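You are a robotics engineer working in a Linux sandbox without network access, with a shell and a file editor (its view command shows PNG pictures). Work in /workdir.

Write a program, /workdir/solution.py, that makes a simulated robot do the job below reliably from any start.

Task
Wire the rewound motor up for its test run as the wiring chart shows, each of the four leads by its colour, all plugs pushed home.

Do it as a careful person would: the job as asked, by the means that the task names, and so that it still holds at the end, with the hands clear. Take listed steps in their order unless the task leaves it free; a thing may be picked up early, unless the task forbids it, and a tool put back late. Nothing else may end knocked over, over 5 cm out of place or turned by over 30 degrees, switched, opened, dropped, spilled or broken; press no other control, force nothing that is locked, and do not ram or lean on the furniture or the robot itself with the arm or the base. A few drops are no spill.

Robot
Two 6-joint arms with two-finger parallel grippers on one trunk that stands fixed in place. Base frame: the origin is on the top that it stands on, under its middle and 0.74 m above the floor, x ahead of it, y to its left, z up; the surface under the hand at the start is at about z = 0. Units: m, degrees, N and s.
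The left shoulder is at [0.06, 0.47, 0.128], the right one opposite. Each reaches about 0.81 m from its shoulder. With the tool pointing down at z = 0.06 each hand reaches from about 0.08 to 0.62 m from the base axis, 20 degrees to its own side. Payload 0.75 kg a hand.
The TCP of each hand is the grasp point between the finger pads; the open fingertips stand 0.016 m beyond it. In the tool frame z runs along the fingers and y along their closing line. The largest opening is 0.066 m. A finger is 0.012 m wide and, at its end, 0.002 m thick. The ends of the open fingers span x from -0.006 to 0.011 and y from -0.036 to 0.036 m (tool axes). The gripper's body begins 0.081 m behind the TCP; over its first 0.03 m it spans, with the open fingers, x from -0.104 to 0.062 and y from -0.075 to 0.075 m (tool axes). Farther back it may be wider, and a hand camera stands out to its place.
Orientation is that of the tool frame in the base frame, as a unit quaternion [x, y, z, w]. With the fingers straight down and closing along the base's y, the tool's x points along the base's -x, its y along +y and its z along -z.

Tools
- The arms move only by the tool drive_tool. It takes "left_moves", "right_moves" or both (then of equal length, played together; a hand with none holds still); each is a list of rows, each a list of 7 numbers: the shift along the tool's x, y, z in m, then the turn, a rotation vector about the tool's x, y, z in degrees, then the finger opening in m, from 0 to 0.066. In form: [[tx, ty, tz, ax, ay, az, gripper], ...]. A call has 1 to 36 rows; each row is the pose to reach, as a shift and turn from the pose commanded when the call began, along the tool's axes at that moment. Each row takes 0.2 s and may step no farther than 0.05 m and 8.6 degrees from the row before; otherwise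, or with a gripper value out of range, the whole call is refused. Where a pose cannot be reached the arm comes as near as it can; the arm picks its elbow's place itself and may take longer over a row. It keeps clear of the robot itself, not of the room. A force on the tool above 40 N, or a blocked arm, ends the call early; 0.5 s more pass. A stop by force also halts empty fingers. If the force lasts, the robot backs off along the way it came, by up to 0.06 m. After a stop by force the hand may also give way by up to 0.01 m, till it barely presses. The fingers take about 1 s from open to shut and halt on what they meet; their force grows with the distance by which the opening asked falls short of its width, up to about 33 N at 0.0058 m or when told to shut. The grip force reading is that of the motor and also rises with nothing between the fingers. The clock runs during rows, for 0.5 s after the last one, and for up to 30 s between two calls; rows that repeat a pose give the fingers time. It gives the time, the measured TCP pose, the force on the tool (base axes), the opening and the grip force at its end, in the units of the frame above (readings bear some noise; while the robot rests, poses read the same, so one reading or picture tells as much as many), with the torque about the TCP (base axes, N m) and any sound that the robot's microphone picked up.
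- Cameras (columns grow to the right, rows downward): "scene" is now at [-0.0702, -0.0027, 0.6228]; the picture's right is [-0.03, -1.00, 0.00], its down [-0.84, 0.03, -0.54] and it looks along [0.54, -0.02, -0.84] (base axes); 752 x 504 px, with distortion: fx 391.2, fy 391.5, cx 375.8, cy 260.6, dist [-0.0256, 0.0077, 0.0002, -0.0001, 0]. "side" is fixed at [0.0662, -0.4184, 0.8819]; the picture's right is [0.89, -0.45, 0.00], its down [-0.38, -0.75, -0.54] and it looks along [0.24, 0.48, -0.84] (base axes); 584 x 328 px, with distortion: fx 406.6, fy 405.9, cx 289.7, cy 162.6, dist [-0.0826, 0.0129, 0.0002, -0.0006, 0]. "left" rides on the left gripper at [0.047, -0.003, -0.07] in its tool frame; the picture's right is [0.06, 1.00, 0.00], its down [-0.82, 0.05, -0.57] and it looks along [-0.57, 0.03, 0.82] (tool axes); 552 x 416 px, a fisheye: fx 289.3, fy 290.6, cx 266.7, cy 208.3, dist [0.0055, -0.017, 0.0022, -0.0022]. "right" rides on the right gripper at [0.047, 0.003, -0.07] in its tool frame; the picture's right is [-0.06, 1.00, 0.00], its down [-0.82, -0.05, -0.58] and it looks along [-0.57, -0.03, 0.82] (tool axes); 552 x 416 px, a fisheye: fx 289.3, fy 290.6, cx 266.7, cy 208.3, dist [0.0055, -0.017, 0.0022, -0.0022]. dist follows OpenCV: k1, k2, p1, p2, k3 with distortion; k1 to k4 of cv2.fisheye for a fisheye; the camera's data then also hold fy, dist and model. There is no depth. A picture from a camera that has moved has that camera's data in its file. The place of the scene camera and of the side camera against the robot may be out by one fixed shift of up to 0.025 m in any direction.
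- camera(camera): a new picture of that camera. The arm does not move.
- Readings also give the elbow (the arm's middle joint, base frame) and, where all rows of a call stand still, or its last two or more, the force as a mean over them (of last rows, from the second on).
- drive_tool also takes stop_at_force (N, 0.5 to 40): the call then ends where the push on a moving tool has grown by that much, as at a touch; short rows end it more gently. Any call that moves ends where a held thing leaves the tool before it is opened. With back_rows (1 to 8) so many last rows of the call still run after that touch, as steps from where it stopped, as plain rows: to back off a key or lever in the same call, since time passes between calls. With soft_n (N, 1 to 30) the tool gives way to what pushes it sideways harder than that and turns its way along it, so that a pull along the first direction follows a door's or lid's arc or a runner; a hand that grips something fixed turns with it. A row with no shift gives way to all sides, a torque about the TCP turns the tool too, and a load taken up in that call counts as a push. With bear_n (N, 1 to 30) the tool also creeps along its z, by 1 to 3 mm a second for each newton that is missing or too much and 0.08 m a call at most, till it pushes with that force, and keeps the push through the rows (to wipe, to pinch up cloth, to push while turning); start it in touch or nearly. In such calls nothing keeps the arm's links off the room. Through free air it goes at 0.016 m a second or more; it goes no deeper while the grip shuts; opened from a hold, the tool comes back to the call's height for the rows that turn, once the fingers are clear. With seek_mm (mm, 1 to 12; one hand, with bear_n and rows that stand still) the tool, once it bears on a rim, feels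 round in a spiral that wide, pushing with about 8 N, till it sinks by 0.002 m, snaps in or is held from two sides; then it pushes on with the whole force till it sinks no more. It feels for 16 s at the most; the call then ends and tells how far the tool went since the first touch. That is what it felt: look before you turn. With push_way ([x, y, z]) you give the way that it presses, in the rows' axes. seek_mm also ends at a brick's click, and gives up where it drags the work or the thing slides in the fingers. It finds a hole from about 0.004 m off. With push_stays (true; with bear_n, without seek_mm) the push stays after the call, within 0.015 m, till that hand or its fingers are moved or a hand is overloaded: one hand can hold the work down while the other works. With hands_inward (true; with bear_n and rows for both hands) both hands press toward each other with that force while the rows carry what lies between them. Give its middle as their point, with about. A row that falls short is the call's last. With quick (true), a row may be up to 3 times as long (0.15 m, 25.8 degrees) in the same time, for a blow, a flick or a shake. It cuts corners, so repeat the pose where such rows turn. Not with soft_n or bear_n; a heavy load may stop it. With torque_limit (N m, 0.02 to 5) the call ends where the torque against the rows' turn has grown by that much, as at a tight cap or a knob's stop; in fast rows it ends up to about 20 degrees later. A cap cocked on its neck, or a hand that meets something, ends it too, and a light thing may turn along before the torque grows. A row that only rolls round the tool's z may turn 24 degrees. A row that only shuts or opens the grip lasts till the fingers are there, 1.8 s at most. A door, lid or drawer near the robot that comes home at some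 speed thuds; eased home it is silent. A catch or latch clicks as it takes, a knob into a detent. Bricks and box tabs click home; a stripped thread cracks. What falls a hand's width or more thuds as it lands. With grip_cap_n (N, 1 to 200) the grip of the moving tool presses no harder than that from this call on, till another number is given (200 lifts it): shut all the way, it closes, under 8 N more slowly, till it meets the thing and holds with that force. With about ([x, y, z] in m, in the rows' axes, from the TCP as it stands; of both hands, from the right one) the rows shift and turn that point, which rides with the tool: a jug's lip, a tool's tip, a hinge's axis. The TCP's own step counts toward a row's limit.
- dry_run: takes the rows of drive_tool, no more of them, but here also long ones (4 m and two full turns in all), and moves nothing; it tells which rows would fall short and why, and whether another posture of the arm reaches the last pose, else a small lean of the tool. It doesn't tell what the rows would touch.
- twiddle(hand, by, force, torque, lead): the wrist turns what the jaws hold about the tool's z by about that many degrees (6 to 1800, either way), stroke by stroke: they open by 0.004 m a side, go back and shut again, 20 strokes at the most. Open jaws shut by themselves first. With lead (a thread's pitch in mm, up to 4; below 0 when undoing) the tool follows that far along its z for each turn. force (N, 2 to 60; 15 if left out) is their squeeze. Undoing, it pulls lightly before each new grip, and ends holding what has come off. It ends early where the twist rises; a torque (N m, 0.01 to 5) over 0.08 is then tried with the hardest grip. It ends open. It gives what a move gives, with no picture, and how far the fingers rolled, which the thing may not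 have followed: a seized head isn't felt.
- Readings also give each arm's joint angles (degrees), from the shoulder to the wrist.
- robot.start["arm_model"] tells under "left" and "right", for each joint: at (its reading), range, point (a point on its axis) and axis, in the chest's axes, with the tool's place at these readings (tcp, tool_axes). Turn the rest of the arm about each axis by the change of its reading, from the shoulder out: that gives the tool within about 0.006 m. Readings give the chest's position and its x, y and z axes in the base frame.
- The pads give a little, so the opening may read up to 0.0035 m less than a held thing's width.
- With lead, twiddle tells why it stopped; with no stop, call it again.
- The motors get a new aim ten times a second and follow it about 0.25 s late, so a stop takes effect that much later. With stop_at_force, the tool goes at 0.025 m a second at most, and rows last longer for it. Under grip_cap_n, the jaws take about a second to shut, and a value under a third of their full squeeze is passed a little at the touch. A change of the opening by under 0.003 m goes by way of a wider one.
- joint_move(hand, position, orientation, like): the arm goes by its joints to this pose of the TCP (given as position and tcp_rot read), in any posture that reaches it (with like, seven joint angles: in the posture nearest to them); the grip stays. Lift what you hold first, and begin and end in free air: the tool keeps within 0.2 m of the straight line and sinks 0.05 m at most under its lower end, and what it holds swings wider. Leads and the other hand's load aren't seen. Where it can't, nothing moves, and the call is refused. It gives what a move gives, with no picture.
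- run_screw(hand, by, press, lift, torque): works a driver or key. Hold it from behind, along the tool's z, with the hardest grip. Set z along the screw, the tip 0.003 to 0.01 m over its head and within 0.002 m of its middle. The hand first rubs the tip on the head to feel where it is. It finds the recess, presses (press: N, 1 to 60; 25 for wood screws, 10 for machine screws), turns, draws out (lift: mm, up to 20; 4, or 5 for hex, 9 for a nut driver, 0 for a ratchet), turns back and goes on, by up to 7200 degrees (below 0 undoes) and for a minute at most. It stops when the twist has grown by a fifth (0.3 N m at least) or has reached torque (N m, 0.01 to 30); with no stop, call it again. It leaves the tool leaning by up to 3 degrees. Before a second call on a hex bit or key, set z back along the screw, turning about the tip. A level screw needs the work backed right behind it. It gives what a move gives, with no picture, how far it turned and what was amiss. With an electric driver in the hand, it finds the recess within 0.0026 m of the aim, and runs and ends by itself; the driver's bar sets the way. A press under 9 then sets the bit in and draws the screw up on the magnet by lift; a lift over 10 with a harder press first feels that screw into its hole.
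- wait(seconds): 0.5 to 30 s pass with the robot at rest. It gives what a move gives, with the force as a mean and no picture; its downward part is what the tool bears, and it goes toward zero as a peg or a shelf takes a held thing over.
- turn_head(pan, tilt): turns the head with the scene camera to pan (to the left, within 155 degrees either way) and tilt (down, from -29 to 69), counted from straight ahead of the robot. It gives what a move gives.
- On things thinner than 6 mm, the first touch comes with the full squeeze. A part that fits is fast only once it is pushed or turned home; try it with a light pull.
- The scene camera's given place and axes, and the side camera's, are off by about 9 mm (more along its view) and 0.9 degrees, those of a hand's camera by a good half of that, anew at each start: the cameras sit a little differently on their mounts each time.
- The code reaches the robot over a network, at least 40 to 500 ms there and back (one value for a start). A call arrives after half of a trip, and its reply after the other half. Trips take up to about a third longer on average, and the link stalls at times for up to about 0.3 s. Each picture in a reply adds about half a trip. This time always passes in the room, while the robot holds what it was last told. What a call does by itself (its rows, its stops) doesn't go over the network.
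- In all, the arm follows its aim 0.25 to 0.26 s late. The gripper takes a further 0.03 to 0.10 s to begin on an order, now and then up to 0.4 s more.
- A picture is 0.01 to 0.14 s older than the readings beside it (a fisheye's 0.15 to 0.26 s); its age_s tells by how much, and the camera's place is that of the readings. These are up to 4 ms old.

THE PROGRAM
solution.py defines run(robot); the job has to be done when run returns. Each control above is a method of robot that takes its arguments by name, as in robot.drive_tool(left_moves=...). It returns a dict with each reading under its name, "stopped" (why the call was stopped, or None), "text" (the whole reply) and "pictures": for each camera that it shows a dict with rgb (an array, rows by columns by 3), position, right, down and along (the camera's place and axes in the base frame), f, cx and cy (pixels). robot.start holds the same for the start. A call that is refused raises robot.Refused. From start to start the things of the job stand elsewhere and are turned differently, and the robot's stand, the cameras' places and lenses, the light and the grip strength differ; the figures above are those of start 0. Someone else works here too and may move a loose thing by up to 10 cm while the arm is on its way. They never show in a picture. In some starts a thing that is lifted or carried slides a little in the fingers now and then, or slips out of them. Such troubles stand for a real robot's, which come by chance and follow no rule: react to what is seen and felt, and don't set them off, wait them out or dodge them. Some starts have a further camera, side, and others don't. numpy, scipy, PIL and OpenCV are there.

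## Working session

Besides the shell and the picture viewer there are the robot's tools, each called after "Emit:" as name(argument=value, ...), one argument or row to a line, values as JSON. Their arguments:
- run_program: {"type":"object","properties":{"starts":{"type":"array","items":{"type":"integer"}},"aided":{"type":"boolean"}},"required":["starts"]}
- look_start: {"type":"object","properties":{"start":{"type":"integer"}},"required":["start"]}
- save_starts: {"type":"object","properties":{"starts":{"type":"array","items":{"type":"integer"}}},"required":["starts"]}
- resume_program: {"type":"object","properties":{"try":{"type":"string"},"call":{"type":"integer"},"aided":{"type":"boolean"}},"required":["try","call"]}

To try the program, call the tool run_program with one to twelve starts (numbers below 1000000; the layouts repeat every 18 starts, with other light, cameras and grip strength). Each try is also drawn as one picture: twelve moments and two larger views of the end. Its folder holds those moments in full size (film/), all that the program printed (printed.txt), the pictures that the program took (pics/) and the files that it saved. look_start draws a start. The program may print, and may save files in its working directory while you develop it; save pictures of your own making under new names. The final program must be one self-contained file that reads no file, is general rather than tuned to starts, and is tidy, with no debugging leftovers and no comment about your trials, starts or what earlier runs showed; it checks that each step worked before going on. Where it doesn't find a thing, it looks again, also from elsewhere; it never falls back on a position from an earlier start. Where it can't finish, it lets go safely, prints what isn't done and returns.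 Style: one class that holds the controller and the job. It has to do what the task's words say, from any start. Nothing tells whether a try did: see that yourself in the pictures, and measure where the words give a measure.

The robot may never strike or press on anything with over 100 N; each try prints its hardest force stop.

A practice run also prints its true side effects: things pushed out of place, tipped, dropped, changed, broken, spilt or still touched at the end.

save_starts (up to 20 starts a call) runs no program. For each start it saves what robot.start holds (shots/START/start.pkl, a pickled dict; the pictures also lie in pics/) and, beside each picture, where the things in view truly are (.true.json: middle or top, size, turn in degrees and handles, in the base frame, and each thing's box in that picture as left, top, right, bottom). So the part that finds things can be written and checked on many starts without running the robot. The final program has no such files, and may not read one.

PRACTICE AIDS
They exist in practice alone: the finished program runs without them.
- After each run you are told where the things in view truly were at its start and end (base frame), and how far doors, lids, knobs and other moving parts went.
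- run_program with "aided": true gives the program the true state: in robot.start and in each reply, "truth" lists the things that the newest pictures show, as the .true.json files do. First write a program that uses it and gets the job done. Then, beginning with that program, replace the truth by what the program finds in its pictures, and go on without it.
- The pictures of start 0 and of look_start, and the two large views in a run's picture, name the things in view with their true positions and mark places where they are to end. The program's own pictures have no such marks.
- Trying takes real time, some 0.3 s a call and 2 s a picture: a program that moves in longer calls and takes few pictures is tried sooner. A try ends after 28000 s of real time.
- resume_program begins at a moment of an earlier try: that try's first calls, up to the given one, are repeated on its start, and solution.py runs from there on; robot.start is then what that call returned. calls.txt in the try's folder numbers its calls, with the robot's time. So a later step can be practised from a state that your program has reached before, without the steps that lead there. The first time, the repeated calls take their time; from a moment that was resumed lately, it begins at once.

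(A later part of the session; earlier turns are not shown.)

```bash
cd /workdir && cat src/a_head.py src/b0_room.py
```

```text
"""Wires the rewound motor up for its test run.

Each lead joins the two sockets of its own colour, as the wiring chart shows. A plug is picked
off the bench with the hand leaning over its cable, stood upright by leaning the hand the other
way, steered to its socket by the hand's camera and pushed home. The arms are read inexactly,
so every picture of the boxes also refines a model of where the hands truly are.
"""
from functools import lru_cache
from itertools import product
from types import SimpleNamespace as Record

import cv2
import numpy as np
from scipy.optimize import least_squares
from scipy.spatial.transform import Rotation

# The chart: each lead's colour, with the box and the name of its two sockets.
CHART = {
    "red": {"supply": "LIVE", "motor": "RUN"},
    "black": {"supply": "NEUTRAL", "motor": "COMMON"},
    "yellow": {"capacitor": "CAP A", "motor": "AUX"},
    "blue": {"capacitor": "CAP B", "motor": "START"},
}
LEADS = {"left": ("red", "black"), "right": ("yellow", "blue")}    # the arm that wires each lead
# The boxes, measured from the middle of their row of sockets: x to the back, y along the row.
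# Their parts (x, y, top, radius) are the meter; the motor, its wires and clamps; the capacitor.
BOXES = {
    "supply": Record(
        sockets={"black": -0.021, "red": 0.021}, back=0.106, half=0.043,
        parts=[(0.075, 0, 0.05, 0.023)]),
    "motor": Record(
        sockets={"blue": -0.054, "yellow": -0.018, "red": 0.018, "black": 0.054},
        back=0.029, half=0.073,
        parts=[(0.135, 0, 0.055, 0.085), (0.135, 0, 0.068, 0.06), (0.135, 0, 0.115, 0.02),
               ((0.03, 0.07), (-0.03, 0.03), 0.07), ((0.07, 0.135), (-0.02, 0.02), 0.1),
               ((0.075, 0.105), (-0.095, 0.095), 0.045)]),
    "capacitor": Record(
        sockets={"blue": -0.021, "yellow": 0.021}, back=0.075, half=0.043,
        parts=[((0.04, 0.064), (-0.034, 0.034), 0.073)]),
}
BOX_FRONT = -0.034
BOX_TOP = 0.040
RING = 0.0108           # outer radius of the white ring round a socket
BARREL = 0.006          # radius of a plug's barrel
HALF_BARREL = 0.014     # half of its length; a plug's place is the middle of its barrel
PIN = 0.014             # length of the pin
HOME = 0.0016           # a plug that seems to stand less than this above its seat is home
FINGER_END = 0.016      # the fingertips' z in the tool frame ...
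FINGER_EDGES = (-0.002, 0.0084)     # ... and the x of their two corners
# Sections (x0, x1, y0, y1, z) through a finger, from its pad outward, and through the rest of the
# hand: its rail, its camera, the bracket opposite and its motor.
FINGER = [(-0.002, 0.0084, 0, 0.002, FINGER_END), (-0.010, 0.016, 0, 0.020, -0.020),
          (-0.011, 0.018, 0, 0.056, -0.026), (-0.018, 0.022, 0, 0.056, -0.075)]
PALM = [((-0.03, 0.03, -0.075, 0.075, -0.078), (-0.03, 0.03, -0.075, 0.075, -0.111)),
        ((0.04, 0.06, -0.016, 0.016, -0.068), (0.03, 0.062, -0.016, 0.016, -0.1)),
        ((-0.065, -0.03, -0.024, 0.024, -0.082), (-0.104, -0.03, -0.024, 0.024, -0.096)),
        ((-0.104, -0.03, -0.024, 0.024, -0.096), (-0.112, -0.03, -0.024, 0.024, -0.12)),
        ((-0.035, 0.035, -0.035, 0.035, -0.13), (-0.03, 0.03, -0.03, 0.03, -0.18))]
GRIP = np.array([0.002, 0, 0.012])  # where a barrel lies between the pads, in the tool frame
OPEN = 0.066
TEXEL = 0.0005          # pixel size of the flattened pictures of a box's top
UP = np.array([0.0, 0.0, 1.0])
SIDEWAYS = np.array([0.0, 1.0, 0.0])    # the fingers' closing line, in the tool frame
DOWNWARD = np.diag([-1.0, 1, -1])   # the tool's axes with the fingers straight down
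JOINTS = [0, 1, 3, 4, 5, 6]         # the joints that move, among the seven that are read
EASY = np.radians([45, 0, 90, 0, 90, 45])   # a posture over the bench, well within their ranges
STIFFNESS = np.array([195, 210, 320, 75, 140, 17])  # of those joints, in N m a radian

# Spread of an arm's unknown errors: its joints' zeros, the seat of its base, the seat of its
# hand, and a rest that changes with the posture.
REST = np.r_[[0.0004] * 3, np.radians([0.06] * 3)]
ARM_ERRORS = np.r_[np.radians([1.5, 0.4, 0.4, 2.5, 2.5, 2.5]), [0.0007] * 3, np.radians([0.1] * 3),
                   [0.0007] * 3, np.radians([0.4] * 3), REST]


# ---------------------------------------------------------------------------------- geometry

def unit(v):
    return v / (np.linalg.norm(v, axis=-1, keepdims=True) + 1e-12)


def skew(v):
    return np.array([[0, -v[2], v[1]], [v[2], 0, -v[0]], [-v[1], v[0], 0]])


def turn(vector):
    """Rotation matrix of a rotation vector."""
    angle = np.sqrt(np.dot(vector, vector)) + 1e-15
    k = skew(vector) / angle
    return np.eye(3) + np.sin(angle) * k + (1 - np.cos(angle)) * k @ k


def turn_vector(rotation):
    return Rotation.from_matrix(rotation).as_rotvec()


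def frame(rotation, place):
    pose = np.eye(4)
    pose[:3, :3], pose[:3, 3] = rotation, place
    return pose


def inverse(pose):
    return frame(pose[:3, :3].T, -pose[:3, :3].T @ pose[:3, 3])


def carry(pose, points):
    """Points of a frame, expressed in the frame that holds its pose."""
    return np.asarray(points) @ pose[:3, :3].T + pose[:3, 3]


def nudged(pose, twist):
    """The pose shifted by twist[:3] and turned about its own origin by twist[3:]."""
    return frame(turn(twist[3:]) @ pose[:3, :3], pose[:3, 3] + twist[:3])


def twist_to(goal, pose):
    return np.r_[goal[:3, 3] - pose[:3, 3], turn_vector(goal[:3, :3] @ pose[:3, :3].T)]


def heading(degrees):
    return turn(UP * np.radians(degrees))[:, 0]


def bearing(direction):
    return np.degrees(np.arctan2(direction[1], direction[0]))


def attitude(yaw, lean, tilt=0):
    """Tool axes: the fingers swung from straight down toward yaw by lean, and sideways by tilt."""
    return Rotation.from_euler("ZXY", [yaw, tilt, -lean], degrees=True).as_matrix() @ DOWNWARD


def pose_of(stance):
    """The tool's pose in a stance: the place of the GRIP point, then yaw, lean and tilt."""
    axes = attitude(*stance[3:])
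    return frame(axes, stance[:3] - axes @ GRIP)


def stance_of(pose):
    yaw, tilt, pitch = Rotation.from_matrix(pose[:3, :3] @ DOWNWARD).as_euler("ZXY", degrees=True)
    return np.r_[carry(pose, GRIP), yaw, -pitch, tilt]


def raised(stance, height):
    return stance + np.r_[height * UP, 0, 0, 0]


def backed(stance, distance, height):
    """A stance drawn back against its yaw and raised."""
    return stance + np.r_[height * UP - distance * heading(stance[3]), 0, 0, 0]


def hovering(seat):
    """The stance before a socket from which the hand's camera overlooks it."""
    return np.r_[backed(seat, 0.04, 0.05)[:4], min(seat[4], 58), 0]


def clear_of_bench(stance, opening):
    """A grasp's stance, raised by what the lower fingertip of a tilted hand needs."""
    return raised(stance, opening / 2 * abs(np.sin(np.radians(stance[5]))))


def grid(xs, ys, z):
    x, y = np.meshgrid(xs, ys, indexing="ij")
    return np.stack([x, y, np.full_like(x, z)], -1)


# -------------------------------------------------------------------------------- kinematics

def make_arm(start, name, index):
    model = start["arm_model"][name]
    chest = np.array(start["chest position"])
    axes = Rotation.from_matrix(np.array(model["tool_axes"]).T).as_matrix()
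    home = frame(axes, model["tcp"] + chest)
    size = len(ARM_ERRORS)
    return Record(
        name=name, side=1 if name == "left" else -1, errors=slice(index * size, (index + 1) * size),
        zero=np.radians(model["at"])[JOINTS], limits=np.radians(model["range"])[JOINTS],
        points=np.array(model["point"])[JOINTS] + chest, axes=unit(np.array(model["axis"])[JOINTS]),
        home=home, grip=OPEN, q=None, order=None, seen_at=None, balance=None,
        mount=inverse(home) @ make_view(start["pictures"][name]).pose,
        droop=np.zeros(6), slack=np.radians([0.17, 0.9, 0.42, 0.15, 0.28, 0.1]))


def chain(arm, q):
    """The tool's pose as read at joint angles q, its Jacobian, and the joints' places."""
    moved = np.eye(4)
    points, axes = np.zeros((6, 3)), np.zeros((6, 3))
    for j, (point, axis) in enumerate(zip(arm.points, arm.axes)):
        points[j], axes[j] = carry(moved, point), moved[:3, :3] @ axis
        rotation = turn(axis * (q[j] - arm.zero[j]))
        moved = moved @ frame(rotation, point - rotation @ point)
    pose = moved @ arm.home
    return pose, np.c_[np.cross(axes, pose[:3, 3] - points), axes].T, points


def read_joints(arm, reply):
    """Joint angles, refined by the pose reading, which is rounded more finely."""
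    q = np.radians(reply[arm.name + "_joint angles"])[JOINTS]
    read = frame(Rotation.from_quat(reply[arm.name + "_tcp_rot"]).as_matrix(),
                 reply[arm.name + "_position"])
    pose, jacobian, _ = chain(arm, q)
    weight = np.repeat([6.0, 0.9], 3)
    rows = jacobian * weight[:, None]
    return q + np.linalg.solve(rows.T @ rows + np.eye(6), rows.T @ (weight * twist_to(read, pose)))


def true_tool(arm, q, errors):
    """The tool's true pose and how it changes with each error; the first six are the joints."""
    pose, jacobian, points = chain(arm, q + errors[:6])
    effect = np.c_[jacobian, np.eye(6), np.zeros((6, 6)), np.eye(6)]
    effect[:3, 9:12] = skew(points[0] - pose[:3, 3])
    effect[:3, 12:15] = effect[3:, 15:18] = pose[:3, :3]
    return nudged(pose, effect[:, 6:] @ errors[6:]), effect


# ---------------------------------------------------------------------------------- pictures

def make_view(picture):
    axes = np.array([picture["right"], picture["down"], picture["along"]]).T
    return Record(rgb=np.asarray(picture["rgb"], np.float32), dist=np.array(picture["dist"]),
                  focal=np.array([picture["f"], picture["fy"]]),
                  centre=np.array([picture["cx"], picture["cy"]]),
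                  pose=frame(Rotation.from_matrix(axes).as_matrix(), picture["position"]))


def fisheye_gain(view, angle):
    return np.polyval([*view.dist[::-1], 1], np.minimum(angle, 1.4) ** 2)


def project(view, points, pose=None):
    local = carry(inverse(view.pose if pose is None else pose), points)
    radius = np.hypot(local[..., 0], local[..., 1]) + 1e-12
    angle = np.arctan2(radius, local[..., 2])
    scale = angle * fisheye_gain(view, angle) / radius
    return local[..., :2] * scale[..., None] * view.focal + view.centre


def pixel_rates(view, points):
    """How the pixels of points change as the points shift, in pixels a metre."""
    pixels = project(view, points)
    return np.stack([project(view, points + d) - pixels for d in np.eye(3) * 1e-5], -1) / 1e-5


def in_picture(view, pixels, margin=3):
    size = np.array(view.rgb.shape[1::-1])
    inside = np.all((pixels > margin) & (pixels < size - 1 - margin), -1)
    return inside & (np.linalg.norm((pixels - view.centre) / view.focal, axis=-1) < 1.0)


def sample(image, pixels):
    pixels = pixels.astype(np.float32)
    return cv2.remap(image, pixels[..., 0], pixels[..., 1], cv2.INTER_LINEAR,
                     borderMode=cv2.BORDER_REPLICATE)


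def slopes(image, blur=0.7):
    """Brightness gradients along the rows and along the columns."""
    smooth = cv2.GaussianBlur(image, (0, 0), blur)
    return cv2.Sobel(smooth, -1, 0, 1) / 8, cv2.Sobel(smooth, -1, 1, 0) / 8


def peaks(score, least, apart):
    """Indices of the local maxima of a score map, best first."""
    tops = np.argwhere((score > least) & (score == cv2.dilate(score, np.ones((apart, apart)))))
    return sorted(map(tuple, tops), key=lambda at: -score[at])


def vertex(before, at, after):
    """Offset of a peak from the middle of three samples."""
    return np.clip((before - after) / (2 * (before - 2 * at + after) - 1e-9), -1, 1)


def summit(score):
    """Place of a score map's maximum, to a part of a cell and from the map's middle; its value."""
    inner = score[1:-1, 1:-1]
    i, j = np.add(np.unravel_index(inner.argmax(), inner.shape), 1)
    place = [i + vertex(*score[i - 1:i + 2, j]), j + vertex(*score[i, j - 1:j + 2])]
    return place - (np.array(score.shape) - 1) / 2, score[i, j]


# ----------------------------------------------------------------------- the hand's own fingers

def finger_outline(side, opening):
    """Points along a fingertip's outline in the tool frame, and the outline's direction there."""
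    far, near = (np.array([x, opening / 2 + 0.0003, FINGER_END]) for x in FINGER_EDGES)
    lines = [(far, [-0.004, 0, -0.022]), (far, near - far), (near, [0.004, 0.01, -0.022])]
    along = np.linspace(0.08, 0.92, 16)[:, None]
    points = np.vstack([origin + along * way for origin, way in lines])
    ways = np.repeat([way for _, way in lines], len(along), 0)
    return points * [1, side, 1], ways * [1, side, 1]


def fit_mount(views, nominal):
    """The camera's pose in the tool frame, from where the open fingertips show in its pictures."""
    edges = 0
    for view in views:
        down, right = slopes(view.rgb)
        doubled = np.dstack([(right ** 2 - down ** 2).mean(-1), (2 * right * down).mean(-1)])
        size = np.sqrt(np.linalg.norm(doubled, axis=-1))
        edges += doubled / ((size + 1e-3) * (cv2.dilate(size, np.ones((5, 5))) + 3))[..., None]
    view = views[0]
    tips = np.array([finger_outline(side, OPEN)[0][24] for side in (1, -1)])
    spread = np.r_[[0.004] * 3, np.radians([0.4] * 3)]
    error = np.zeros(6)
    for reach in (45, 3, 2):
        mount = nudged(nominal, error * spread)
        found = project(view, tips, mount)
        steps = np.arange(-reach, reach + 1.0)
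        shifts = grid(steps, steps, 0)[..., :2].reshape(-1, 1, 2)
        for tip, side in zip(found, (1, -1)):
            points, ways = finger_outline(side, OPEN)
            pixels = project(view, points, mount)
            x, y = unit(project(view, points + 0.01 * ways, mount) - pixels).T
            agree = sample(edges, pixels + shifts) * np.c_[y * y - x * x, -2 * x * y]
            tip += summit(agree.sum((1, 2)).reshape(len(steps), -1))[0]
        error = least_squares(lambda e: np.r_[
            (project(view, tips, nudged(nominal, e * spread)) - found).ravel() / 0.2, e], error).x
    return nudged(nominal, error * spread)


def white_balance(views, mount):
    """Gains that give the hand's grey fingers, and so all else, their true colours."""
    grey = np.mean([view.rgb[finger_mask(view, mount, OPEN) > 0].mean(0) for view in views], 0)
    return grey.mean() / grey


def finger_mask(view, mount, opening):
    """1 where the hand's own fingers hide the picture."""
    mask = np.zeros(view.rgb.shape[:2], np.uint8)
    sections = [(-0.003, 0.009, 0.001, FINGER_END), (-0.010, 0.016, 0.020, -0.020),
                (-0.011, 0.018, 0.058, -0.026), (-0.018, 0.022, 0.060, -0.075)]
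    for side in (1, -1):
        corners = np.array([[[x, side * (opening / 2 + y), z] for x in (x0, x1) for y in (0, thick)]
                            for x0, x1, thick, z in sections])
        for pair in zip(corners, corners[1:]):
            ends = np.vstack(pair)
            pixels = project(view, (ends[:, None] + ends[None]).reshape(-1, 3) / 2, mount)
            cv2.fillConvexPoly(mask, cv2.convexHull(pixels.round().astype(np.int32)), 1)
    return cv2.dilate(mask, np.ones((3, 3))).astype(np.float32)


def visible(view, pixels):
    """Which pixels lie in the picture and beside the fingers."""
    hidden = sample(view.fingers, pixels.reshape(-1, *pixels.shape[-2:]))
    return in_picture(view, pixels) & (hidden.reshape(pixels.shape[:-1]) < 0.5)


# ------------------------------------------------------------------------- boxes and sockets

def find_rings(view):
    """The white-edged sockets in a picture: place, pixel and colour of each."""
    plane = grid(np.arange(0.08, 0.55, 0.001), np.arange(-0.42, 0.42, 0.001), BOX_TOP)
    grey = view.rgb.mean(-1)
    along_x, along_y = slopes(sample(grey, project(view, plane)))
    size = np.hypot(along_x, along_y) + 2
    i, j = np.mgrid[-18:19, -18:19] * 0.001
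    distance = np.hypot(i, j) + 1e-9
    radii = RING * 1.07 ** np.arange(-3, 4)
    scores = []
    for radius in radii:
        band = np.exp(-0.5 * ((distance - radius - 0.0004) / 0.0006) ** 2)
        band /= -band.sum() * distance
        scores.append(cv2.filter2D(along_x / size, -1, band * i)
                      + cv2.filter2D(along_y / size, -1, band * j))
    scores = np.array(scores)
    best = scores.max(0)
    spokes = np.array([[heading(a) for a in range(0, 360, 10)]])
    rings = []
    for i, j in peaks(best[2:-2, 2:-2], 0.6, 15):
        place = plane[i + 2, j + 2] + np.r_[summit(best[i:i + 5, j:j + 5])[0] * 0.001, 0]
        radius = radii[scores[:, i + 2, j + 2].argmax()]
        middle = np.median(sample(view.rgb, project(view, place + spokes * 0.58 * radius))[0], 0)
        r, g, b = middle / (middle.sum() + 20)
        votes = {"red": r - g - 0.05, "yellow": min(r, g) - b - 0.01, "blue": b - r - 0.07,
                 "black": 0.03}
        place, share = centre_ring(view, place, radius)
        if share > 0.8:
            rings.append(Record(place=place, pixel=project(view, place),
                                colour=max(votes, key=votes.get)))
    return rings


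def centre_ring(view, place, radius):
    """The exact middle of a ring near place, and the share of its rim that shows."""
    angles = np.arange(48) * np.pi / 24
    spokes = np.c_[np.cos(angles), np.sin(angles), 0 * angles]
    offsets = np.arange(-0.0024, 0.0025, 0.0002)
    pixels = project(view, place + spokes[:, None] * (radius + offsets)[:, None])
    profile = cv2.GaussianBlur(sample(view.rgb, pixels).mean(-1), (9, 1), 2,
                               borderType=cv2.BORDER_REPLICATE)
    fall = -np.gradient(profile, axis=1)
    fall = np.maximum(fall - 0.6 * fall.max(1, keepdims=True), 1e-9)
    rim = fall @ offsets / fall.sum(1)
    shapes = np.c_[spokes[:, :2], np.ones(48), np.cos(2 * angles), np.sin(2 * angles)]
    fit, misfit = robust_solve(shapes, rim / 0.0002, np.full(5, 100.0), np.zeros(5))
    return place + np.r_[fit[:2] * 0.0002, 0], np.mean(abs(misfit) < 2)


def robust_solve(rows, values, spread, expected):
    """Linear fit that discounts outliers; values have unit noise, the unknowns a normal prior."""
    weight = np.ones(len(values))
    for tolerance in (8, 4, 2, 1.5, 1.5, 1.5):
        heavy = rows.T * weight
        fit = np.linalg.solve(heavy @ rows + np.diag(spread ** -2),
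                              heavy @ values + expected / spread ** 2)
        misfit = values - rows @ fit
        weight = 1 / (1 + (misfit / tolerance) ** 2)
    return fit, misfit


def group_rings(rings, box):
    """The rings that are this box's sockets, in its order, or None."""
    colours, offsets = list(box.sockets), np.array(list(box.sockets.values()))
    span = offsets[-1] - offsets[0]
    for first in (r for r in rings if r.colour == colours[0]):
        for last in (r for r in rings if r.colour == colours[-1]):
            row = (last.place - first.place) / span
            if not (0.75 < np.linalg.norm(row) < 1.3 and row[1] > 0.5):
                continue
            middle = (first.place + last.place) / 2
            near = [r for r in rings if np.linalg.norm(r.place - middle) < span / 2 + 0.055]
            near.sort(key=lambda r: r.place @ row)
            if [r.colour for r in near] == colours:
                return near
    return None


def lid_grid(box, margin=0):
    """Points on the lettered part of a box's top, in the box's frame, with a margin in texels."""
    half = round(box.half / TEXEL) - 4 + margin
    back = round(min(box.back - 0.002, 0.036) / TEXEL) + margin
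    return grid(np.arange(-60 - margin, back + 1) * TEXEL, np.arange(-half, half + 1) * TEXEL, 0)


def match_lid(view, box, pose, lid, reach):
    """Finds patches of a box's lettering in a picture: their places on the box and pixels."""
    margin = round(reach / TEXEL)
    local = lid_grid(box, margin)
    pixels = project(view, carry(pose, local))
    shown, flat = visible(view, pixels), sample(view.rgb, pixels)
    places, found = [], []
    for y in box.sockets.values():
        rates = (pixel_rates(view, carry(pose, [0, y, 0])) @ pose[:3, :2]) * TEXEL
        cells = grid(np.arange(-8.0, 9), np.arange(-8.0, 9), 0)[..., :2]
        blur = np.exp(-0.5 * ((cells @ rates.T / 0.8) ** 2).sum(-1))
        soft = cv2.filter2D(lid, -1, blur / blur.sum())
        for x, aside, deep, wide in ((0, 0, 24, 24), (0, -0.009, 24, 12), (0, 0.009, 24, 12),
                                     (-0.018, -0.008, 16, 16), (-0.018, 0.008, 16, 16)):
            i, j = np.round(([x, y + aside] - local[margin, margin, :2]) / TEXEL).astype(int)
            patch = soft[i - deep:i + deep + 1, j - wide:j + wide + 1]
            area = np.s_[i - deep:i + deep + 2 * margin + 1, j - wide:j + wide + 2 * margin + 1]
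            if shown[area][margin:-margin, margin:-margin].mean() < 0.85:
                continue
            shift, score = summit(cv2.matchTemplate(flat[area], patch, cv2.TM_CCOEFF_NORMED))
            if score > 0.72 and abs(shift).max() < margin - 0.8:
                places.append([x, y + aside, 0])
                found.append(project(view, carry(pose, places[-1] + np.r_[shift * TEXEL, 0])))
    return places, found



# --------------------------------------------------------------------------- room for the hand

def block(pose, xs, ys, top, radius=0.0):
    """An upright obstacle: a rectangle in a level frame, grown by radius, from the bench to top."""
    middle = carry(pose, [np.mean(xs), np.mean(ys), 0])
    return [*middle[:2], *pose[:2, 0], np.ptp(xs) / 2, np.ptp(ys) / 2, radius, top]


def robot_blocks(arms):
    """The robot's mast and feet."""
    base = np.eye(4)
    blocks = [block(base, 0.01, 0, 0.11, 0.05), block(base, 0.01, 0, 0.7, 0.022)]
    for x, y, _ in (arm.points[0] for arm in arms):
        blocks += [block(base, x, y, 0.012, 0.105), block(base, x, y, 0.16, 0.07)]
    return blocks


def room_blocks(pose):
    """Round the motor's box: the sloping chart, the wall to the right, the things to the left."""
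    chart = [((0.23 + 0.45 * z, 0.45), (-0.33, 0.33), z + 0.05) for z in np.arange(0, 0.25, 0.05)]
    sides = [((-1, 1), (-1, -0.61), 1), ((-0.08, 1), (0.49, 1), 0.06), ((-0.08, 1), (0.55, 1), 1),
             ((-1, 1), (0.64, 1), 1)]
    return [block(pose, *part) for part in chart + sides]


def box_blocks(name, pose):
    """A box, its screw tabs and what stands on it or behind it."""
    box = BOXES[name]
    parts = [((BOX_FRONT, box.back), (-box.half, box.half), BOX_TOP),
             ((BOX_FRONT - 0.02, box.back + 0.02), (-0.009, 0.009), 0.005)]
    return [block(pose, *part) for part in parts + box.parts]


def plug_block(plug, cable=0.0):
    """A plug that lies on the bench, with so much of its cable."""
    pose = frame(turn(UP * np.radians(bearing(plug.axis))), plug.place)
    return block(pose, (-0.01 - cable, 0.01), 0, plug.place[2] + BARREL - 0.001, BARREL - 0.001)


def gaps(points, blocks):
    """Distance of each point from the nearest block, negative inside."""
    x, y, cos, sin, deep, wide, radius, top = np.transpose(blocks)
    dx, dy = points[:, :1] - x, points[:, 1:2] - y
    aside = outside(abs(dx * cos + dy * sin) - deep, abs(dy * cos - dx * sin) - wide) - radius
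    return outside(aside, points[:, 2:] - top).min(1)


def outside(a, b):
    return np.hypot(np.maximum(a, 0), np.maximum(b, 0)) + np.minimum(np.maximum(a, b), 0)


def loft(first, last, counts):
    """Points all over a solid between two rectangles (x0, x1, y0, y1, z)."""
    return np.vstack([grid(np.linspace(x0, x1, counts[0]), np.linspace(y0, y1, counts[1]), z)
                      for x0, x1, y0, y1, z in np.linspace(first, last, counts[2])]).reshape(-1, 3)


@lru_cache
def hand_shape(opening):
    """Points on the hand in the tool frame, and the room that each should keep."""
    counts = (5, 3, 10), (4, 8, 2), (2, 6, 5)
    finger = np.vstack([loft(*part) for part in zip(FINGER, FINGER[1:], counts)])
    finger += [0, opening / 2, 0]
    points = np.vstack([finger, finger * [1, -1, 1]] + [loft(*part, (3, 7, 3)) for part in PALM])
    return points, np.clip(0.12 * (FINGER_END - points[:, 2]), 0.001, 0.005)
```

```bash
cd /workdir && cat src/b_plugs.py
```

```text
# ------------------------------------------------------------------------------------- plugs

def tint(view, colour):
    """How much each pixel of a picture looks like a lead of this colour."""
    smooth = cv2.GaussianBlur(view.rgb, (0, 0), 0.6)
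    r, g, b = np.moveaxis(np.log(smooth * view.balance + 12), -1, 0)
    hues = {"red": r - np.maximum(g, b) - 0.7 * abs(g - b) - 0.1,
            "yellow": np.minimum(r, g) - b - 0.5 * abs(r - g) - 0.05,
            "blue": 1.6 * (b - np.maximum(r, g) - 0.08)}
    if colour in hues:
        return np.clip(hues[colour], 0, 0.8)
    coloured = np.maximum(np.max(list(hues.values()), 0), 0)
    return 2 * np.minimum(r + b - 2 * g, 0.1) - 0.5 * g - 4 * coloured


def disc(size):
    return cv2.getStructuringElement(cv2.MORPH_ELLIPSE, (size, size))


def block_mask(view, blocks, level):
    """1 where the parts of blocks above that level hide the picture."""
    mask = np.zeros(view.rgb.shape[:2], np.uint8)
    spokes = np.array([heading(a) for a in range(10, 360, 20)])
    for x, y, cos, sin, deep, wide, radius, top in blocks:
        if level - 0.003 < top < 0.17 and max(deep, wide) < 0.2:
            rim = np.sign(spokes) * [deep, wide, 0] + spokes * radius
            rim = rim @ [[cos, sin, 0], [-sin, cos, 0], UP] + [x, y, 0]
            pixels = project(view, np.vstack([rim + (level - BARREL) * UP, rim + top * UP]))
            if in_picture(view, pixels).any():
                cv2.fillConvexPoly(mask, cv2.convexHull(pixels.round().astype(np.int32)), 1)
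    return mask


def find_plugs(view, colour, plane, hidden, turns=range(0, 360, 10)):
    """Plugs that lie in a plane, given as a grid of points 1 mm apart; the best match first."""
    pixels = project(view, plane)
    seen = (in_picture(view, pixels) & (sample(hidden, pixels) < 0.5)).astype(np.float32)
    flat = cv2.morphologyEx(sample(tint(view, colour), pixels), cv2.MORPH_CLOSE, disc(5))
    light = np.log(sample(view.rgb, pixels).min(-1) + 12)
    thick, broad = (cv2.morphologyEx(flat, cv2.MORPH_OPEN, disc(size)) for size in (7, 29))
    blobs = cv2.erode(((thick - broad > 0.22) * seen)[::2, ::2], np.ones((2, 2)))
    cells = 2.0 * np.argwhere(blobs)[:6000]
    if not len(cells):
        return []
    # The parts of a plug and of the ground round it, in mm along and across it, and if they show.
    length = range(-11, 12, 3)
    parts = [(length[:4], (-3.5, 0, 3.5), 1), (length[4:], (-3.5, 0, 3.5), 1),
             ((-17, -20, -23), (-0.7, 0.7), 1), (length, (-9,), 0), (length, (9,), 0),
             ((-19, -22), (-6, 6), 0), ((18, 21, 25), (-4.5, 4.5), 0), ((18, 20, 22, 24), (0,), 0)]
    spots = [np.array([(u, v) for u in us for v in vs], float) for us, vs, _ in parts]
    member = np.repeat(np.eye(len(parts)), [len(spot) for spot in spots], 0)
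    wanted, spots = member @ [part[2] for part in parts], np.vstack(spots)
    scores = []
    for angle in turns:
        at = (cells[:, None] + spots @ turn(UP * np.radians(angle))[:2, :2].T)[..., ::-1]
        value, weight = sample(flat, at), sample(seen, at) + 1e-4
        means = (value * weight) @ member / (weight @ member)
        ground = np.median(means[:, 3:7], 1)
        contrast = np.maximum(means[:, :2].mean(1) - ground, 0.35)
        share = np.clip(((value - ground[:, None]) / contrast[:, None] - 0.2) / 0.55, 0, 1)
        wrong = (abs(share - wanted) * weight + (0.2 + 0.3 * wanted) * (1 - weight)) @ member / member.sum(0)
        shine = np.diff((sample(light, at) @ member / member.sum(0))[:, -2:])[:, 0]
        scores.append(1 - np.linalg.norm(wrong, axis=1) - 0.2 * np.clip(1 - shine / 0.15, 0, 1))
    angles, scores = np.array(turns)[np.argmax(scores, 0)], np.max(scores, 0)
    axes = unit(np.array([plane[1, 0], plane[0, 1]]) - plane[0, 0])
    plugs = []
    while scores.max() > 0.25:
        best = scores.argmax()
        near = np.linalg.norm(cells - cells[best], axis=1)
        weight = np.exp((scores - scores[best]) / 0.04) * (near < 5)
        plugs.append(Record(colour=colour, score=scores[best], axis=heading(angles[best])[:2] @ axes,
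                            place=plane[0, 0] + 0.001 * weight @ cells / weight.sum() @ axes))
        scores[near < 11.5] = -1
    return plugs


def plug_outline(place, axis, eye):
    """Points on a plug's outline as seen from eye, and their outward ways.

    The last eleven are four on its shoulder, six on its nose and the tip of its pin.
    """
    ahead = (eye - place) @ axis
    facing = eye - place - ahead * axis
    distance, facing = np.linalg.norm(facing), unit(facing)
    across = np.cross(axis, facing)
    points, ways = [], []
    flanks = [(s, BARREL) for s in np.linspace(-0.0125, 0.01, 9)]
    for along, radius in flanks + [(-0.0165, 0.0036), (-0.0195, 0.0033), (-0.0225, 0.0029)]:
        for side in (1, -1):
            ways.append(unit(side * across + facing * radius / distance))
            points.append(place + along * axis + radius * ways[-1])
    for along, radius, spots in ((-HALF_BARREL, 0.0058, (-0.87, -0.8, 0.8, 0.87)),
                                 (HALF_BARREL, 0.0047, (-0.65, -0.5, -0.2, 0.2, 0.5, 0.65)),
                                 (HALF_BARREL + PIN, 0.0006, (0,))):
        far = -1 if ahead / along > 1 else 1
        for spot in spots:
            ways.append(np.sign(along) * axis)
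            points.append(place + along * axis
                          + radius * (spot * across + far * np.sqrt(1 - spot ** 2) * facing))
    return np.array(points), np.array(ways)


def find_edges(view, hue, pixels, ways, reach):
    """How far out along ways a plug's edge truly lies from each pixel, and how sharply it shows."""
    steps = np.arange(-reach - 2, reach + 2.1, 0.5)
    at = pixels[:, None] + ways[:, None] * steps[:, None]
    rgb, hue = (np.gradient(cv2.GaussianBlur(sample(image, at), (9, 1), 1.5, borderType=cv2.BORDER_REPLICATE), axis=1)
                for image in (view.rgb, hue))
    hue[-1] = rgb[-1].sum(-1)
    sharp = np.linalg.norm(rgb, axis=-1)
    best = (sharp * np.clip(-hue / 0.02, 0, 1))[:, 4:-4].argmax(1) + 4
    three = [sharp[np.arange(len(best)), best + k] for k in (-1, 0, 1)]
    found = (three[1] >= np.maximum(three[0], three[2])) & (hue[np.arange(len(best)), best] < 0)
    return steps[best] + 0.5 * vertex(*three), np.clip(three[1] / 4 - 0.25, 0, 1) * found


def fit_plug(view, plug, shifts, swings):
    """Fits a plug's outline to a picture. shifts and swings say, as vectors, how it may be off."""
    hue = tint(view, plug.colour)
    freedom = np.array([np.r_[shift, 0, 0, 0] for shift in shifts]
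                       + [np.r_[0, 0, 0, swing] for swing in swings])

    def placed(amounts):
        twist = amounts @ freedom
        return plug.place + twist[:3], turn(twist[3:]) @ plug.axis

    def outline(amounts):
        points, ways = plug_outline(*placed(amounts), view.pose[:3, 3])
        pixels = project(view, points)
        return pixels, unit(project(view, points + 1e-4 * ways) - pixels)

    amounts = np.zeros(len(freedom))
    scale = view.focal[0] / np.linalg.norm(plug.place - view.pose[:3, 3])
    for reach in (round(2 + 0.0012 * scale), 2.5, 1.5):
        pixels, ways = outline(amounts)
        offsets, sharp = find_edges(view, hue, pixels, ways, reach)
        weight = sharp * in_picture(view, pixels) / 0.35
        rates = [((outline(amounts + step)[0] - pixels) * ways).sum(1) / 1e-3
                 for step in np.eye(len(amounts)) * 1e-3]
        rows = np.transpose(rates + [np.full(len(pixels), 0.4)])
        fit, misfit = robust_solve(rows * weight[:, None], offsets * weight,
                                   np.ones(len(amounts) + 1), np.r_[-amounts, 0])
        amounts = amounts + fit[:-1]
    place, axis = placed(amounts)
    misfit = offsets - rows @ fit
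    return Record(colour=plug.colour, place=place, axis=axis, score=plug.score, misfit=misfit,
                  agree=(sharp > 0.2) & (abs(misfit) < 0.9))


def support(fit):
    """How well a picture bears a fitted outline out, above all at its ends."""
    return fit.agree[-11:].sum() + 0.3 * fit.agree.sum()


def fit_lying(view, plug):
    """Fits the outline of a plug on the bench, which may lie a little ahead or behind."""
    guesses = [Record(**{**vars(plug), "place": plug.place + slide * plug.axis})
               for slide in (0, 0.003, -0.003)]
    shifts, swings = np.diag([0.003, 0.003, 0.0007]), [0.15 * UP, 0.03 * np.cross(UP, plug.axis)]
    return max((fit_plug(view, guess, shifts, swings) for guess in guesses), key=support)


def standing_plug(view, colour, socket):
    """How far short of home a picture shows the plug in the socket at that place, or None."""
    facing = unit((view.pose[:3, 3] - socket) * [1, 1, 0])
    across = np.cross(UP, facing)
    guess = Record(colour=colour, place=socket + (HALF_BARREL + 0.001) * UP, axis=-UP, score=0)
    plug = fit_plug(view, guess, [0.001 * across], [0.02 * facing])
    if plug.agree[:-11].mean() < 0.5:
        return None
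    heights = np.arange(0.014, 0.042, 0.0002)
    line = plug.place - (socket[2] + heights - plug.place[2])[:, None, None] * plug.axis
    sides = line + 0.0039 * facing + [[0.0045], [-0.0045]] * across
    strips = np.log(sample(view.rgb, project(view, sides)) + 25)
    unlike = np.linalg.norm(strips - np.median(strips[:55], 0), axis=-1)
    shoulder = heights[np.argmax(np.cumsum(0.3 - np.minimum(unlike, 0.7).mean(1)))]
    return shoulder - 2 * HALF_BARREL + 0.0008 if shoulder > 0.025 else None


# ------------------------------------------------------------- a plug in the hand: tool frame

def lean_of(held):
    """The lean of the hand that stands a held plug upright."""
    return np.degrees(np.arctan2(held.axis[0], held.axis[2]))


def tip_of(held):
    return held.place + (HALF_BARREL + PIN) * held.axis


def slipped(held, slide=0.0, swing=0.0):
    """A held plug, slid along itself and swung by so many degrees between the pads."""
    return Record(colour=held.colour, place=held.place + slide * held.axis, score=-100 * abs(slide),
                  axis=turn(np.radians(swing) * SIDEWAYS) @ unit(held.axis * [1, 0, 1]))


def fit_held(view, held, sink):
    normal = np.cross(held.axis, SIDEWAYS)
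    return fit_plug(view, held, [0.003 * held.axis, 0.0005 * SIDEWAYS, sink * normal],
                    [0.02 * normal])


def find_slide(view, held, sink, least):
    """The held plug where it has slid to; None if too few points of its ends show."""
    fits = [fit_held(view, slipped(held, slide), sink) for slide in np.linspace(-0.009, 0.009, 7)]
    best = max(fits, key=lambda fit: fit.score + support(fit))
    return best if best.agree[-11:].sum() >= least else None


def pin_length(view, held):
    """How long a held plug's pin seems against the plain bench."""
    lengths = np.arange(0.004, 0.022, 0.0001)
    line = held.place + (HALF_BARREL + lengths)[:, None, None] * held.axis
    strip = sample(view.rgb, project(view, line + np.linspace(-SIDEWAYS, SIDEWAYS, 31) * 0.0045))
    ground = np.linspace(strip[:, :4].mean(1), strip[:, -4:].mean(1), 31, axis=1)
    shows = np.linalg.norm(strip - ground, axis=-1)[:, 8:-8].mean(1)
    low, high = np.percentile(shows[100:], 15), np.median(shows[:60])
    for _ in range(2):
        end = np.argmax(np.cumsum(np.clip((shows - low) / max(high - low, 1), 0, 0.8) - 0.4))
        high = min(np.median(shows[max(0, end - 30):max(1, end - 10)]), 30)
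    return lengths[end]


def find_swing(view, held):
    """The held plug as it has swung, told by its outline and by how long its pin seems."""
    swings = np.arange(-24, 15, 1.5)
    odds = np.exp(-0.5 * ((swings - 1.2) / 1.5) ** 2) + np.exp(-0.5 * ((swings + 4) / 10) ** 2) / 15
    for i, swing in enumerate(swings):
        fit = fit_held(view, slipped(held, 0, swing), 0.0005)
        odds[i] *= np.exp(-0.5 * ((pin_length(view, fit) - PIN) / 0.0004) ** 2) + 0.005
        odds[i] *= np.exp(-0.6 * np.minimum(fit.misfit[:-1] ** 2, 1).sum())
    return fit_held(view, slipped(held, 0, odds @ swings / odds.sum()), 0.0003)


def held_firmly(held):
    """Whether a plug lies deep enough between the pads, and so that it can be pushed home."""
    off = held.place - GRIP
    return (30 < lean_of(held) < 82 and abs(off @ held.axis - 0.002) < 0.007
            and off @ np.cross(held.axis, SIDEWAYS) < 0.0025)
```

```bash
cd /workdir && cat src/c_locate.py src/d_motion.py src/e_survey.py
```

```text
class Wiring:
    """The controller of both arms and the job."""

    def __init__(self, robot):
        self.robot = robot
        self.arms = [make_arm(robot.start, name, i) for i, name in enumerate(("left", "right"))]
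        self.sounds = ""
        self.take(robot.start)
        for arm in self.arms:
            arm.order = arm.q
        # One filter holds both arms' errors and each box's x, y and yaw.
        spread = np.r_[ARM_ERRORS, ARM_ERRORS, np.tile([0.1, 0.1, 0.5], len(BOXES))]
        self.state, self.covariance = np.zeros(len(spread)), np.diag(spread ** 2)
        self.slots = {}
        self.lids = {}
        self.plugged = set()        # the sockets, as (box, colour), with a plug in them
        self.last_seen = {colour: [] for colour in CHART}
        self.in_sight = []          # the loose plugs in the newest picture
        self.tried = []             # the places where a grasp has been tried

    # ------------------------------------------------------------------- where things truly are

    def take(self, reply):
        self.reply = reply
        self.sounds += str(reply.get("heard") or "")
        for arm in self.arms:
            arm.q = read_joints(arm, reply)

    def opening(self, arm):
        return self.reply[arm.name + "_grip_width"]

    def tool(self, arm, q=None):
        return true_tool(arm, arm.q if q is None else q, self.state[arm.errors])[0]

    def box_pose(self, name):
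        x, y, yaw = self.state[self.slots[name]]
        return frame(turn(UP * yaw), [x, y, BOX_TOP])

    def socket(self, name, colour):
        return carry(self.box_pose(name), [0, BOXES[name].sockets[colour], 0])

    def snap(self, arm):
        view = make_view(self.robot.camera(camera=arm.name)["pictures"][arm.name])
        view.q, view.opening, view.balance = arm.q, self.opening(arm), arm.balance
        return view

    def adopt(self, arm, view):
        """Gives a picture its expected pose; the arm's rest error fades with the way it came."""
        if arm.seen_at is not None:
            keep = np.exp(-0.1 - np.linalg.norm(view.q - arm.seen_at) / 0.6)
            rest = np.arange(arm.errors.stop - 6, arm.errors.stop)
            self.state[rest] *= keep
            self.covariance[rest] *= keep
            self.covariance[:, rest] *= keep
            self.covariance[rest, rest] += (1 - keep ** 2) * REST ** 2
        arm.seen_at = view.q
        view.pose = self.tool(arm, view.q) @ arm.mount
        view.fingers = finger_mask(view, arm.mount, view.opening)
        view.marks = []

    def correct(self, arm, view, marks, prior, noise=0.2):
        """Updates the filter from its prior by marks: (box, place on the box, pixel)."""
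        state, covariance = prior
        weight = np.ones(len(marks))
        for tolerance in (8, 3, 1.5, 1, 1):
            tool, effect = true_tool(arm, view.q, self.state[arm.errors])
            view.pose = tool @ arm.mount
            poses = {name: self.box_pose(name) for name in self.slots}
            points = np.array([carry(poses[name], place) for name, place, _ in marks])
            misfit = np.array([pixel for _, _, pixel in marks]) - project(view, points)
            rows = np.zeros((len(marks), 2, len(state)))
            for row, rate, point, mark in zip(rows, pixel_rates(view, points), points, marks):
                row[:, arm.errors] = rate @ (skew(point - tool[:3, 3]) @ effect[3:] - effect[:3])
                swing = skew(UP) @ (point - poses[mark[0]][:3, 3])
                row[:, self.slots[mark[0]]] = np.c_[rate[:, :2], rate @ swing]
            rows = rows.reshape(-1, len(state))
            scatter = rows @ covariance @ rows.T + np.diag(np.repeat(noise ** 2 / weight, 2))
            gain = np.linalg.solve(scatter, rows @ covariance).T
            new = state + gain @ (misfit.ravel() + rows @ (self.state - state))
            left = np.linalg.norm(misfit - (rows @ (new - self.state)).reshape(-1, 2), axis=1)
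            weight = 1 / (1 + (left / tolerance) ** 2) ** 2
            self.state = new
        self.covariance = covariance - gain @ scatter @ gain.T
        view.pose = self.tool(arm, view.q) @ arm.mount
        view.marks = [mark for mark, miss in zip(marks, left) if miss < 1.2]

    def locate_by_rings(self, arm, view):
        """Finds whole boxes in a picture, wherever they stand, and corrects the filter."""
        self.adopt(arm, view)
        rings = find_rings(view)
        marks = []
        for index, (name, box) in enumerate(BOXES.items()):
            group = group_rings(rings, box)
            if group is None:
                continue
            middle = np.mean([ring.place for ring in group], 0)
            if name not in self.slots:
                first = 2 * len(ARM_ERRORS) + 3 * index
                self.slots[name] = slice(first, first + 3)
                yaw = np.radians(bearing(group[-1].place - group[0].place) - 90)
                self.state[self.slots[name]] = [*middle[:2], yaw]
            if np.linalg.norm(middle - self.box_pose(name)[:3, 3]) < 0.08:
                marks += [(name, [0, y, 0], r.pixel) for y, r in zip(box.sockets.values(), group)]
        if marks:
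            self.correct(arm, view, marks, (self.state, self.covariance))

    def locate(self, arm, view):
        """Corrects the filter by the lettering of the boxes that a picture shows."""
        self.adopt(arm, view)
        prior = self.state, self.covariance
        for reach in (0.014, 0.004, 0.0025):
            marks = []
            for name, lid in self.lids.items():
                pose = self.box_pose(name)
                sight = view.pose[:3, 3] - pose[:3, 3]
                if sight[2] / (sight @ sight) > 1.3:
                    found = match_lid(view, BOXES[name], pose, lid, reach)
                    marks += [(name, *pair) for pair in zip(*found)]
            if len(marks) < 3:
                break
            self.correct(arm, view, marks, prior)
        if len(view.marks) < 4:
            self.state, self.covariance = prior
            view.pose, view.marks = self.tool(arm, view.q) @ arm.mount, []

    def look(self, arm):
        view = self.snap(arm)
        self.locate(arm, view)
        return view

    def learn_lid(self, name, view):
        """Keeps a flattened picture of a box's top if this view shows all of it."""
        pixels = project(view, carry(self.box_pose(name), lid_grid(BOXES[name])))
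        rings = sum(mark[0] == name for mark in view.marks)
        if rings == len(BOXES[name].sockets) and visible(view, pixels)[4:88].mean() > 0.99:
            self.lids[name] = sample(view.rgb, pixels)

    # ----------------------------------------------------------------------------------- motion

    def solve(self, arm, goal, q=None):
        """Joint angles near q that truly put the tool at goal, or None."""
        q = (arm.q if q is None else q).copy()
        for _ in range(40):
            pose, effect = true_tool(arm, q, self.state[arm.errors])
            miss, jacobian = twist_to(goal, pose), effect[:, :6]
            if abs(miss).max() < 2e-5:
                margin = np.minimum(q - arm.limits[:, 0], arm.limits[:, 1] - q)
                return q if margin.min() > 0.04 else None
            step = np.linalg.solve(jacobian.T @ jacobian + 1e-5 * np.eye(6), jacobian.T @ miss)
            q += step * min(1, 0.35 / abs(step).max())
        return None

    def glide(self, arm, goals, pace):
        """Rows of joint angles through the goals, with the tool going by about pace a row."""
        rows, q = [], arm.q
        for goal in goals:
            poses = [chain(arm, part)[0] for part in np.linspace(q, goal, 5)]
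            steps = np.array([twist_to(b, a) for a, b in zip(poses, poses[1:])]).reshape(4, 2, 3)
            far, swing = 4 * np.linalg.norm(steps, axis=2).max(0)
            count = int(max(far / pace, swing / 0.09, abs(goal - q).max() / 0.13)) + 1
            rows += list(np.linspace(q, goal, count + 1)[1:])
            q = goal
        return rows

    def drive(self, *moves, free=True):
        """Plays (arm, rows of joint angles), leading each joint by what its friction takes."""
        length = max(len(rows) for _, rows in moves)
        plans = []
        for arm, rows in moves:
            orders, way = [], np.zeros(6)
            for before, q in zip([arm.q] + rows, rows):
                way = np.clip(way + (q - before) / 0.0012, -1, 1)
                orders.append(q + arm.droop + arm.slack * way)
            plans.append((arm, orders + orders[-1:] * (length - len(rows)), way, arm.q))
        if not self.play(*[plan[:2] for plan in plans]):
            return False
        for arm, orders, way, start in plans:
            if free:
                surprise = orders[-1] - arm.q - arm.droop - arm.slack * way
                arm.droop += 0.5 * surprise * abs(way)
                arm.slack = np.clip(arm.slack + 0.15 * surprise * way, 0.001, 0.025)
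        return True

    def play(self, *moves):
        """Sends (arm, rows of joint orders) as they are; False if the robot stopped short."""
        for first in range(0, len(moves[0][1]), 24):
            part = [(arm, orders[first:first + 24]) for arm, orders in moves]
            rows = {}
            for arm, orders in part:
                steps = [inverse(chain(arm, arm.order)[0]) @ chain(arm, q)[0] for q in orders]
                rows[arm.name + "_moves"] = [
                    np.r_[step[:3, 3], np.degrees(turn_vector(step[:3, :3])), arm.grip].tolist()
                    for step in steps]
            try:
                self.take(self.robot.drive_tool(**rows))
            except self.robot.Refused:
                return False
            for arm, orders in part:
                arm.order = arm.q if self.reply["stopped"] else orders[-1]
            if self.reply["stopped"]:
                return False
        return True

    def settle(self, arm, goal, point, tolerance, tries=6):
        """Corrects the hand till a point of the tool frame is where goal puts it."""
        for _ in range(tries):
            pose, effect = true_tool(arm, arm.q, self.state[arm.errors])
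            miss = np.r_[carry(goal, point) - carry(pose, point), twist_to(goal, pose)[3:]]
            weight = 1 / np.r_[tolerance, [0.025] * 3]
            if np.linalg.norm((miss * weight)[:3]) < 1 and abs(miss * weight)[3:].max() < 1.2:
                return True
            rows = effect[:, :6].copy()
            rows[:3] -= skew(pose[:3, :3] @ point) @ rows[3:]
            rows *= weight[:, None]
            moving = list(range(6))
            while True:
                step = np.zeros(6)
                part = rows[:, moving]
                step[moving] = np.linalg.solve(part.T @ part + 100 * np.eye(len(moving)),
                                               part.T @ (miss * weight))
                share = abs(step[moving]) * np.linalg.norm(part, axis=0)
                if share.min() > 0.45 or len(moving) == 1:
                    break
                del moving[share.argmin()]
            self.drive((arm, [arm.q + step]))
        return False

    def set_grip(self, arm, opening):
        arm.grip = opening
        return self.play((arm, [arm.order]))

    # --------------------------------------------------------------------------- finding a way

    def fixtures(self):
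        """The things on the bench that stay where they are, as blocks."""
        return robot_blocks(self.arms) + [
            part for name in self.slots for part in box_blocks(name, self.box_pose(name))]

    def obstacles(self):
        """The fixtures, the room round them and the plugs that are in."""
        room = room_blocks(self.box_pose("motor")) if "motor" in self.slots else []
        return (self.fixtures() + room + self.over_plugs(0.068, BARREL)
                + self.over_plugs(0.085, 0.003))

    def over_plugs(self, top, radius):
        return [block(np.eye(4), *self.socket(*socket)[:2], top, radius) for socket in self.plugged]

    def clearance(self, arm, q, opening, blocks):
        """The least room to spare round the hand and forearm at joint angles q."""
        pose = self.tool(arm, q)
        elbow, wrist = chain(arm, q)[2][[2, 4]]
        shape, room = hand_shape(round(opening, 3))
        hand = carry(pose, shape)
        return min((gaps(hand, blocks) - room).min(),
                   (hand[:, 2] - room)[shape[:, 2] < -0.02].min() - 0.004,
                   gaps(np.linspace(elbow, wrist, 12), blocks).min() - 0.04,
                   gaps(elbow[None], blocks)[0] - 0.075)

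    def trace(self, arm, stances, q, opening, blocks):
        """Joint angles along straight legs between stances; None if blocked or out of reach."""
        way = []
        room = min(0, self.clearance(arm, q, opening, blocks) - 0.001)
        for a, b in zip(stances, stances[1:]):
            count = int(max(np.linalg.norm((b - a)[:3]) / 0.028, np.linalg.norm((b - a)[3:]) / 5.5) + 0.999)
            for stance in np.linspace(a, b, count + 1)[1:]:
                before, q = q, self.solve(arm, pose_of(stance), q)
                if (q is None or abs(q - before).max() > 0.5 or q[4] < 0.15
                        or self.clearance(arm, q, opening, blocks) < room):
                    return None
                way.append(q)
        return way or [q]

    def crosses_cables(self, stances):
        """Whether a way takes the fingers through the cables that rise from the plugs."""
        places = np.linspace(stances[:-1], stances[1:], 20).reshape(-1, 6)[:, :3]
        return gaps(places, self.over_plugs(0.17, 0.035)).min() < 0

    def route(self, arm, goal, q=None, opening=None):
        """Joint angles along a free way up, across and down to the stance goal, or None."""
        q = arm.q if q is None else q
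        opening = opening or max(arm.grip, 2 * BARREL)
        start, blocks = stance_of(self.tool(arm, q)), self.obstacles()
        swing = (goal[3] - start[3] + 180) % 360 - 180
        near = np.linalg.norm((goal - start)[:2]) < 0.02 and abs(swing) < 15
        ways = []
        for yaw in start[3] + np.array([swing, swing - 360 * np.sign(swing)])[:1 + (abs(swing) > 60)]:
            end = np.r_[goal[:3], yaw, goal[4:]]
            for height in (0.0 if near else 0.09, 0.14, 0.2):
                a, b = (raised(stance, max(0, height - stance[2])) for stance in (start, end))
                back, front = sorted((a, b), key=lambda stance: -stance[0])
                dx, dy = abs(b - a)[:2] + 1e-6
                corner = np.r_[front[0], back[1], (back + (front - back) * dx / (dx + dy))[2:]]
                ways += [[start, a, *via, b, end] for via in (
                    [], [corner], [np.r_[b[:3], a[3:]]], [np.r_[a[:3], b[3:]]])]
        if self.plugged:
            ways.sort(key=self.crosses_cables)
        return next(filter(None, (self.trace(arm, way, q, opening, blocks) for way in ways)), None)

    def slide(self, arm, *stances, pace=0.01, free=True):
        """Takes the hand a short way in straight lines."""
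        way = [self.solve(arm, pose_of(stance)) for stance in stances]
        return (all(q is not None for q in way)
                and self.drive((arm, self.glide(arm, way, pace)), free=free))

    def travel(self, *goals):
        """Takes each (arm, stance) there at the same time; False if one of them can't."""
        ways = [(arm, self.route(arm, goal)) for arm, goal in goals]
        moves = [(arm, self.glide(arm, way, 0.035)) for arm, way in ways if way]
        return bool(moves) and self.drive(*moves) and len(moves) == len(goals)

    # ----------------------------------------------------------------------------------- survey

    def lookout(self, arm, place, height, yaw=0, lean=-15, beyond=0.22):
        """The stance whose camera, from that height, sees place so far beyond the fingertips."""
        axes, lens = attitude(yaw, lean), arm.mount[:3, 3]
        sight = axes @ turn([0, beyond, 0]) @ ([FINGER_EDGES[1], 0, FINGER_END] - lens)
        eye = place + sight * (height - place[2]) / sight[2]
        return stance_of(frame(axes, eye - axes @ lens))

    def rest(self, arm):
        """The stance in which an arm is out of the other's way and overlooks its own side."""
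        return np.array([0.27, arm.side * 0.32, 0.21, 0, -15, 0])

    def stand_back(self, arm):
        self.travel((arm, self.rest(arm)))

    def find_boxes(self):
        """Calibrates both hands' cameras and looks round till all three boxes are found."""
        views = {arm.name: [] for arm in self.arms}
        self.drive(*[(arm, self.glide(arm, [EASY], 0.035)) for arm in self.arms])
        for count, (x, y, z, yaw, lean) in enumerate((
                (0.27, 0.3, 0.2, -25, -15), (0.27, 0.15, 0.23, 0, -12), (0.33, 0.15, 0.23, 0, -12),
                (0.24, 0.13, 0.26, 0, -22), (0.3, 0.24, 0.26, 0, -20), (0.34, 0.2, 0.26, 0, 0))):
            self.travel(*[(arm, np.array([x, arm.side * y, z, arm.side * yaw, lean, 0]))
                          for arm in self.arms])
            for arm in self.arms:
                views[arm.name].append(self.snap(arm))
                if count == 1:
                    first = make_view(self.robot.start["pictures"][arm.name])
                    arm.mount = fit_mount([first] + views[arm.name], arm.mount)
                    arm.balance = white_balance(views[arm.name], arm.mount)
                while count and views[arm.name]:
                    self.locate_by_rings(arm, views[arm.name].pop())
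            if len(self.slots) == len(BOXES):
                return True
        return False

    def study(self, *pairs):
        """Has each (arm, box name) look at that box from the front, then from above for its lid."""
        for height, lean in ((0.15, 28), (0.18, -6), (0.2, 2), (0.19, -18), (0.23, -4)):
            pairs = [(arm, name) for arm, name in pairs if name not in self.lids]
            self.travel(*[(arm, self.lookout(arm, self.box_pose(name)[:3, 3], height + 0.03 * (name == "motor"), 0, lean))
                          for arm, name in pairs])
            for arm, name in pairs:
                view = self.snap(arm)
                self.locate_by_rings(arm, view)
                if lean < 0:
                    self.learn_lid(name, view)

    def survey(self):
        """Finds the boxes and learns how their tops look."""
        left, right = self.arms
        if self.find_boxes():
            self.study((left, "supply"), (right, "capacitor"))
            for arm, other in ((left, right), (right, left)):
                if "motor" not in self.lids:
                    self.stand_back(other)
                    self.study((arm, "motor"))
        return len(self.lids) == len(BOXES)
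```

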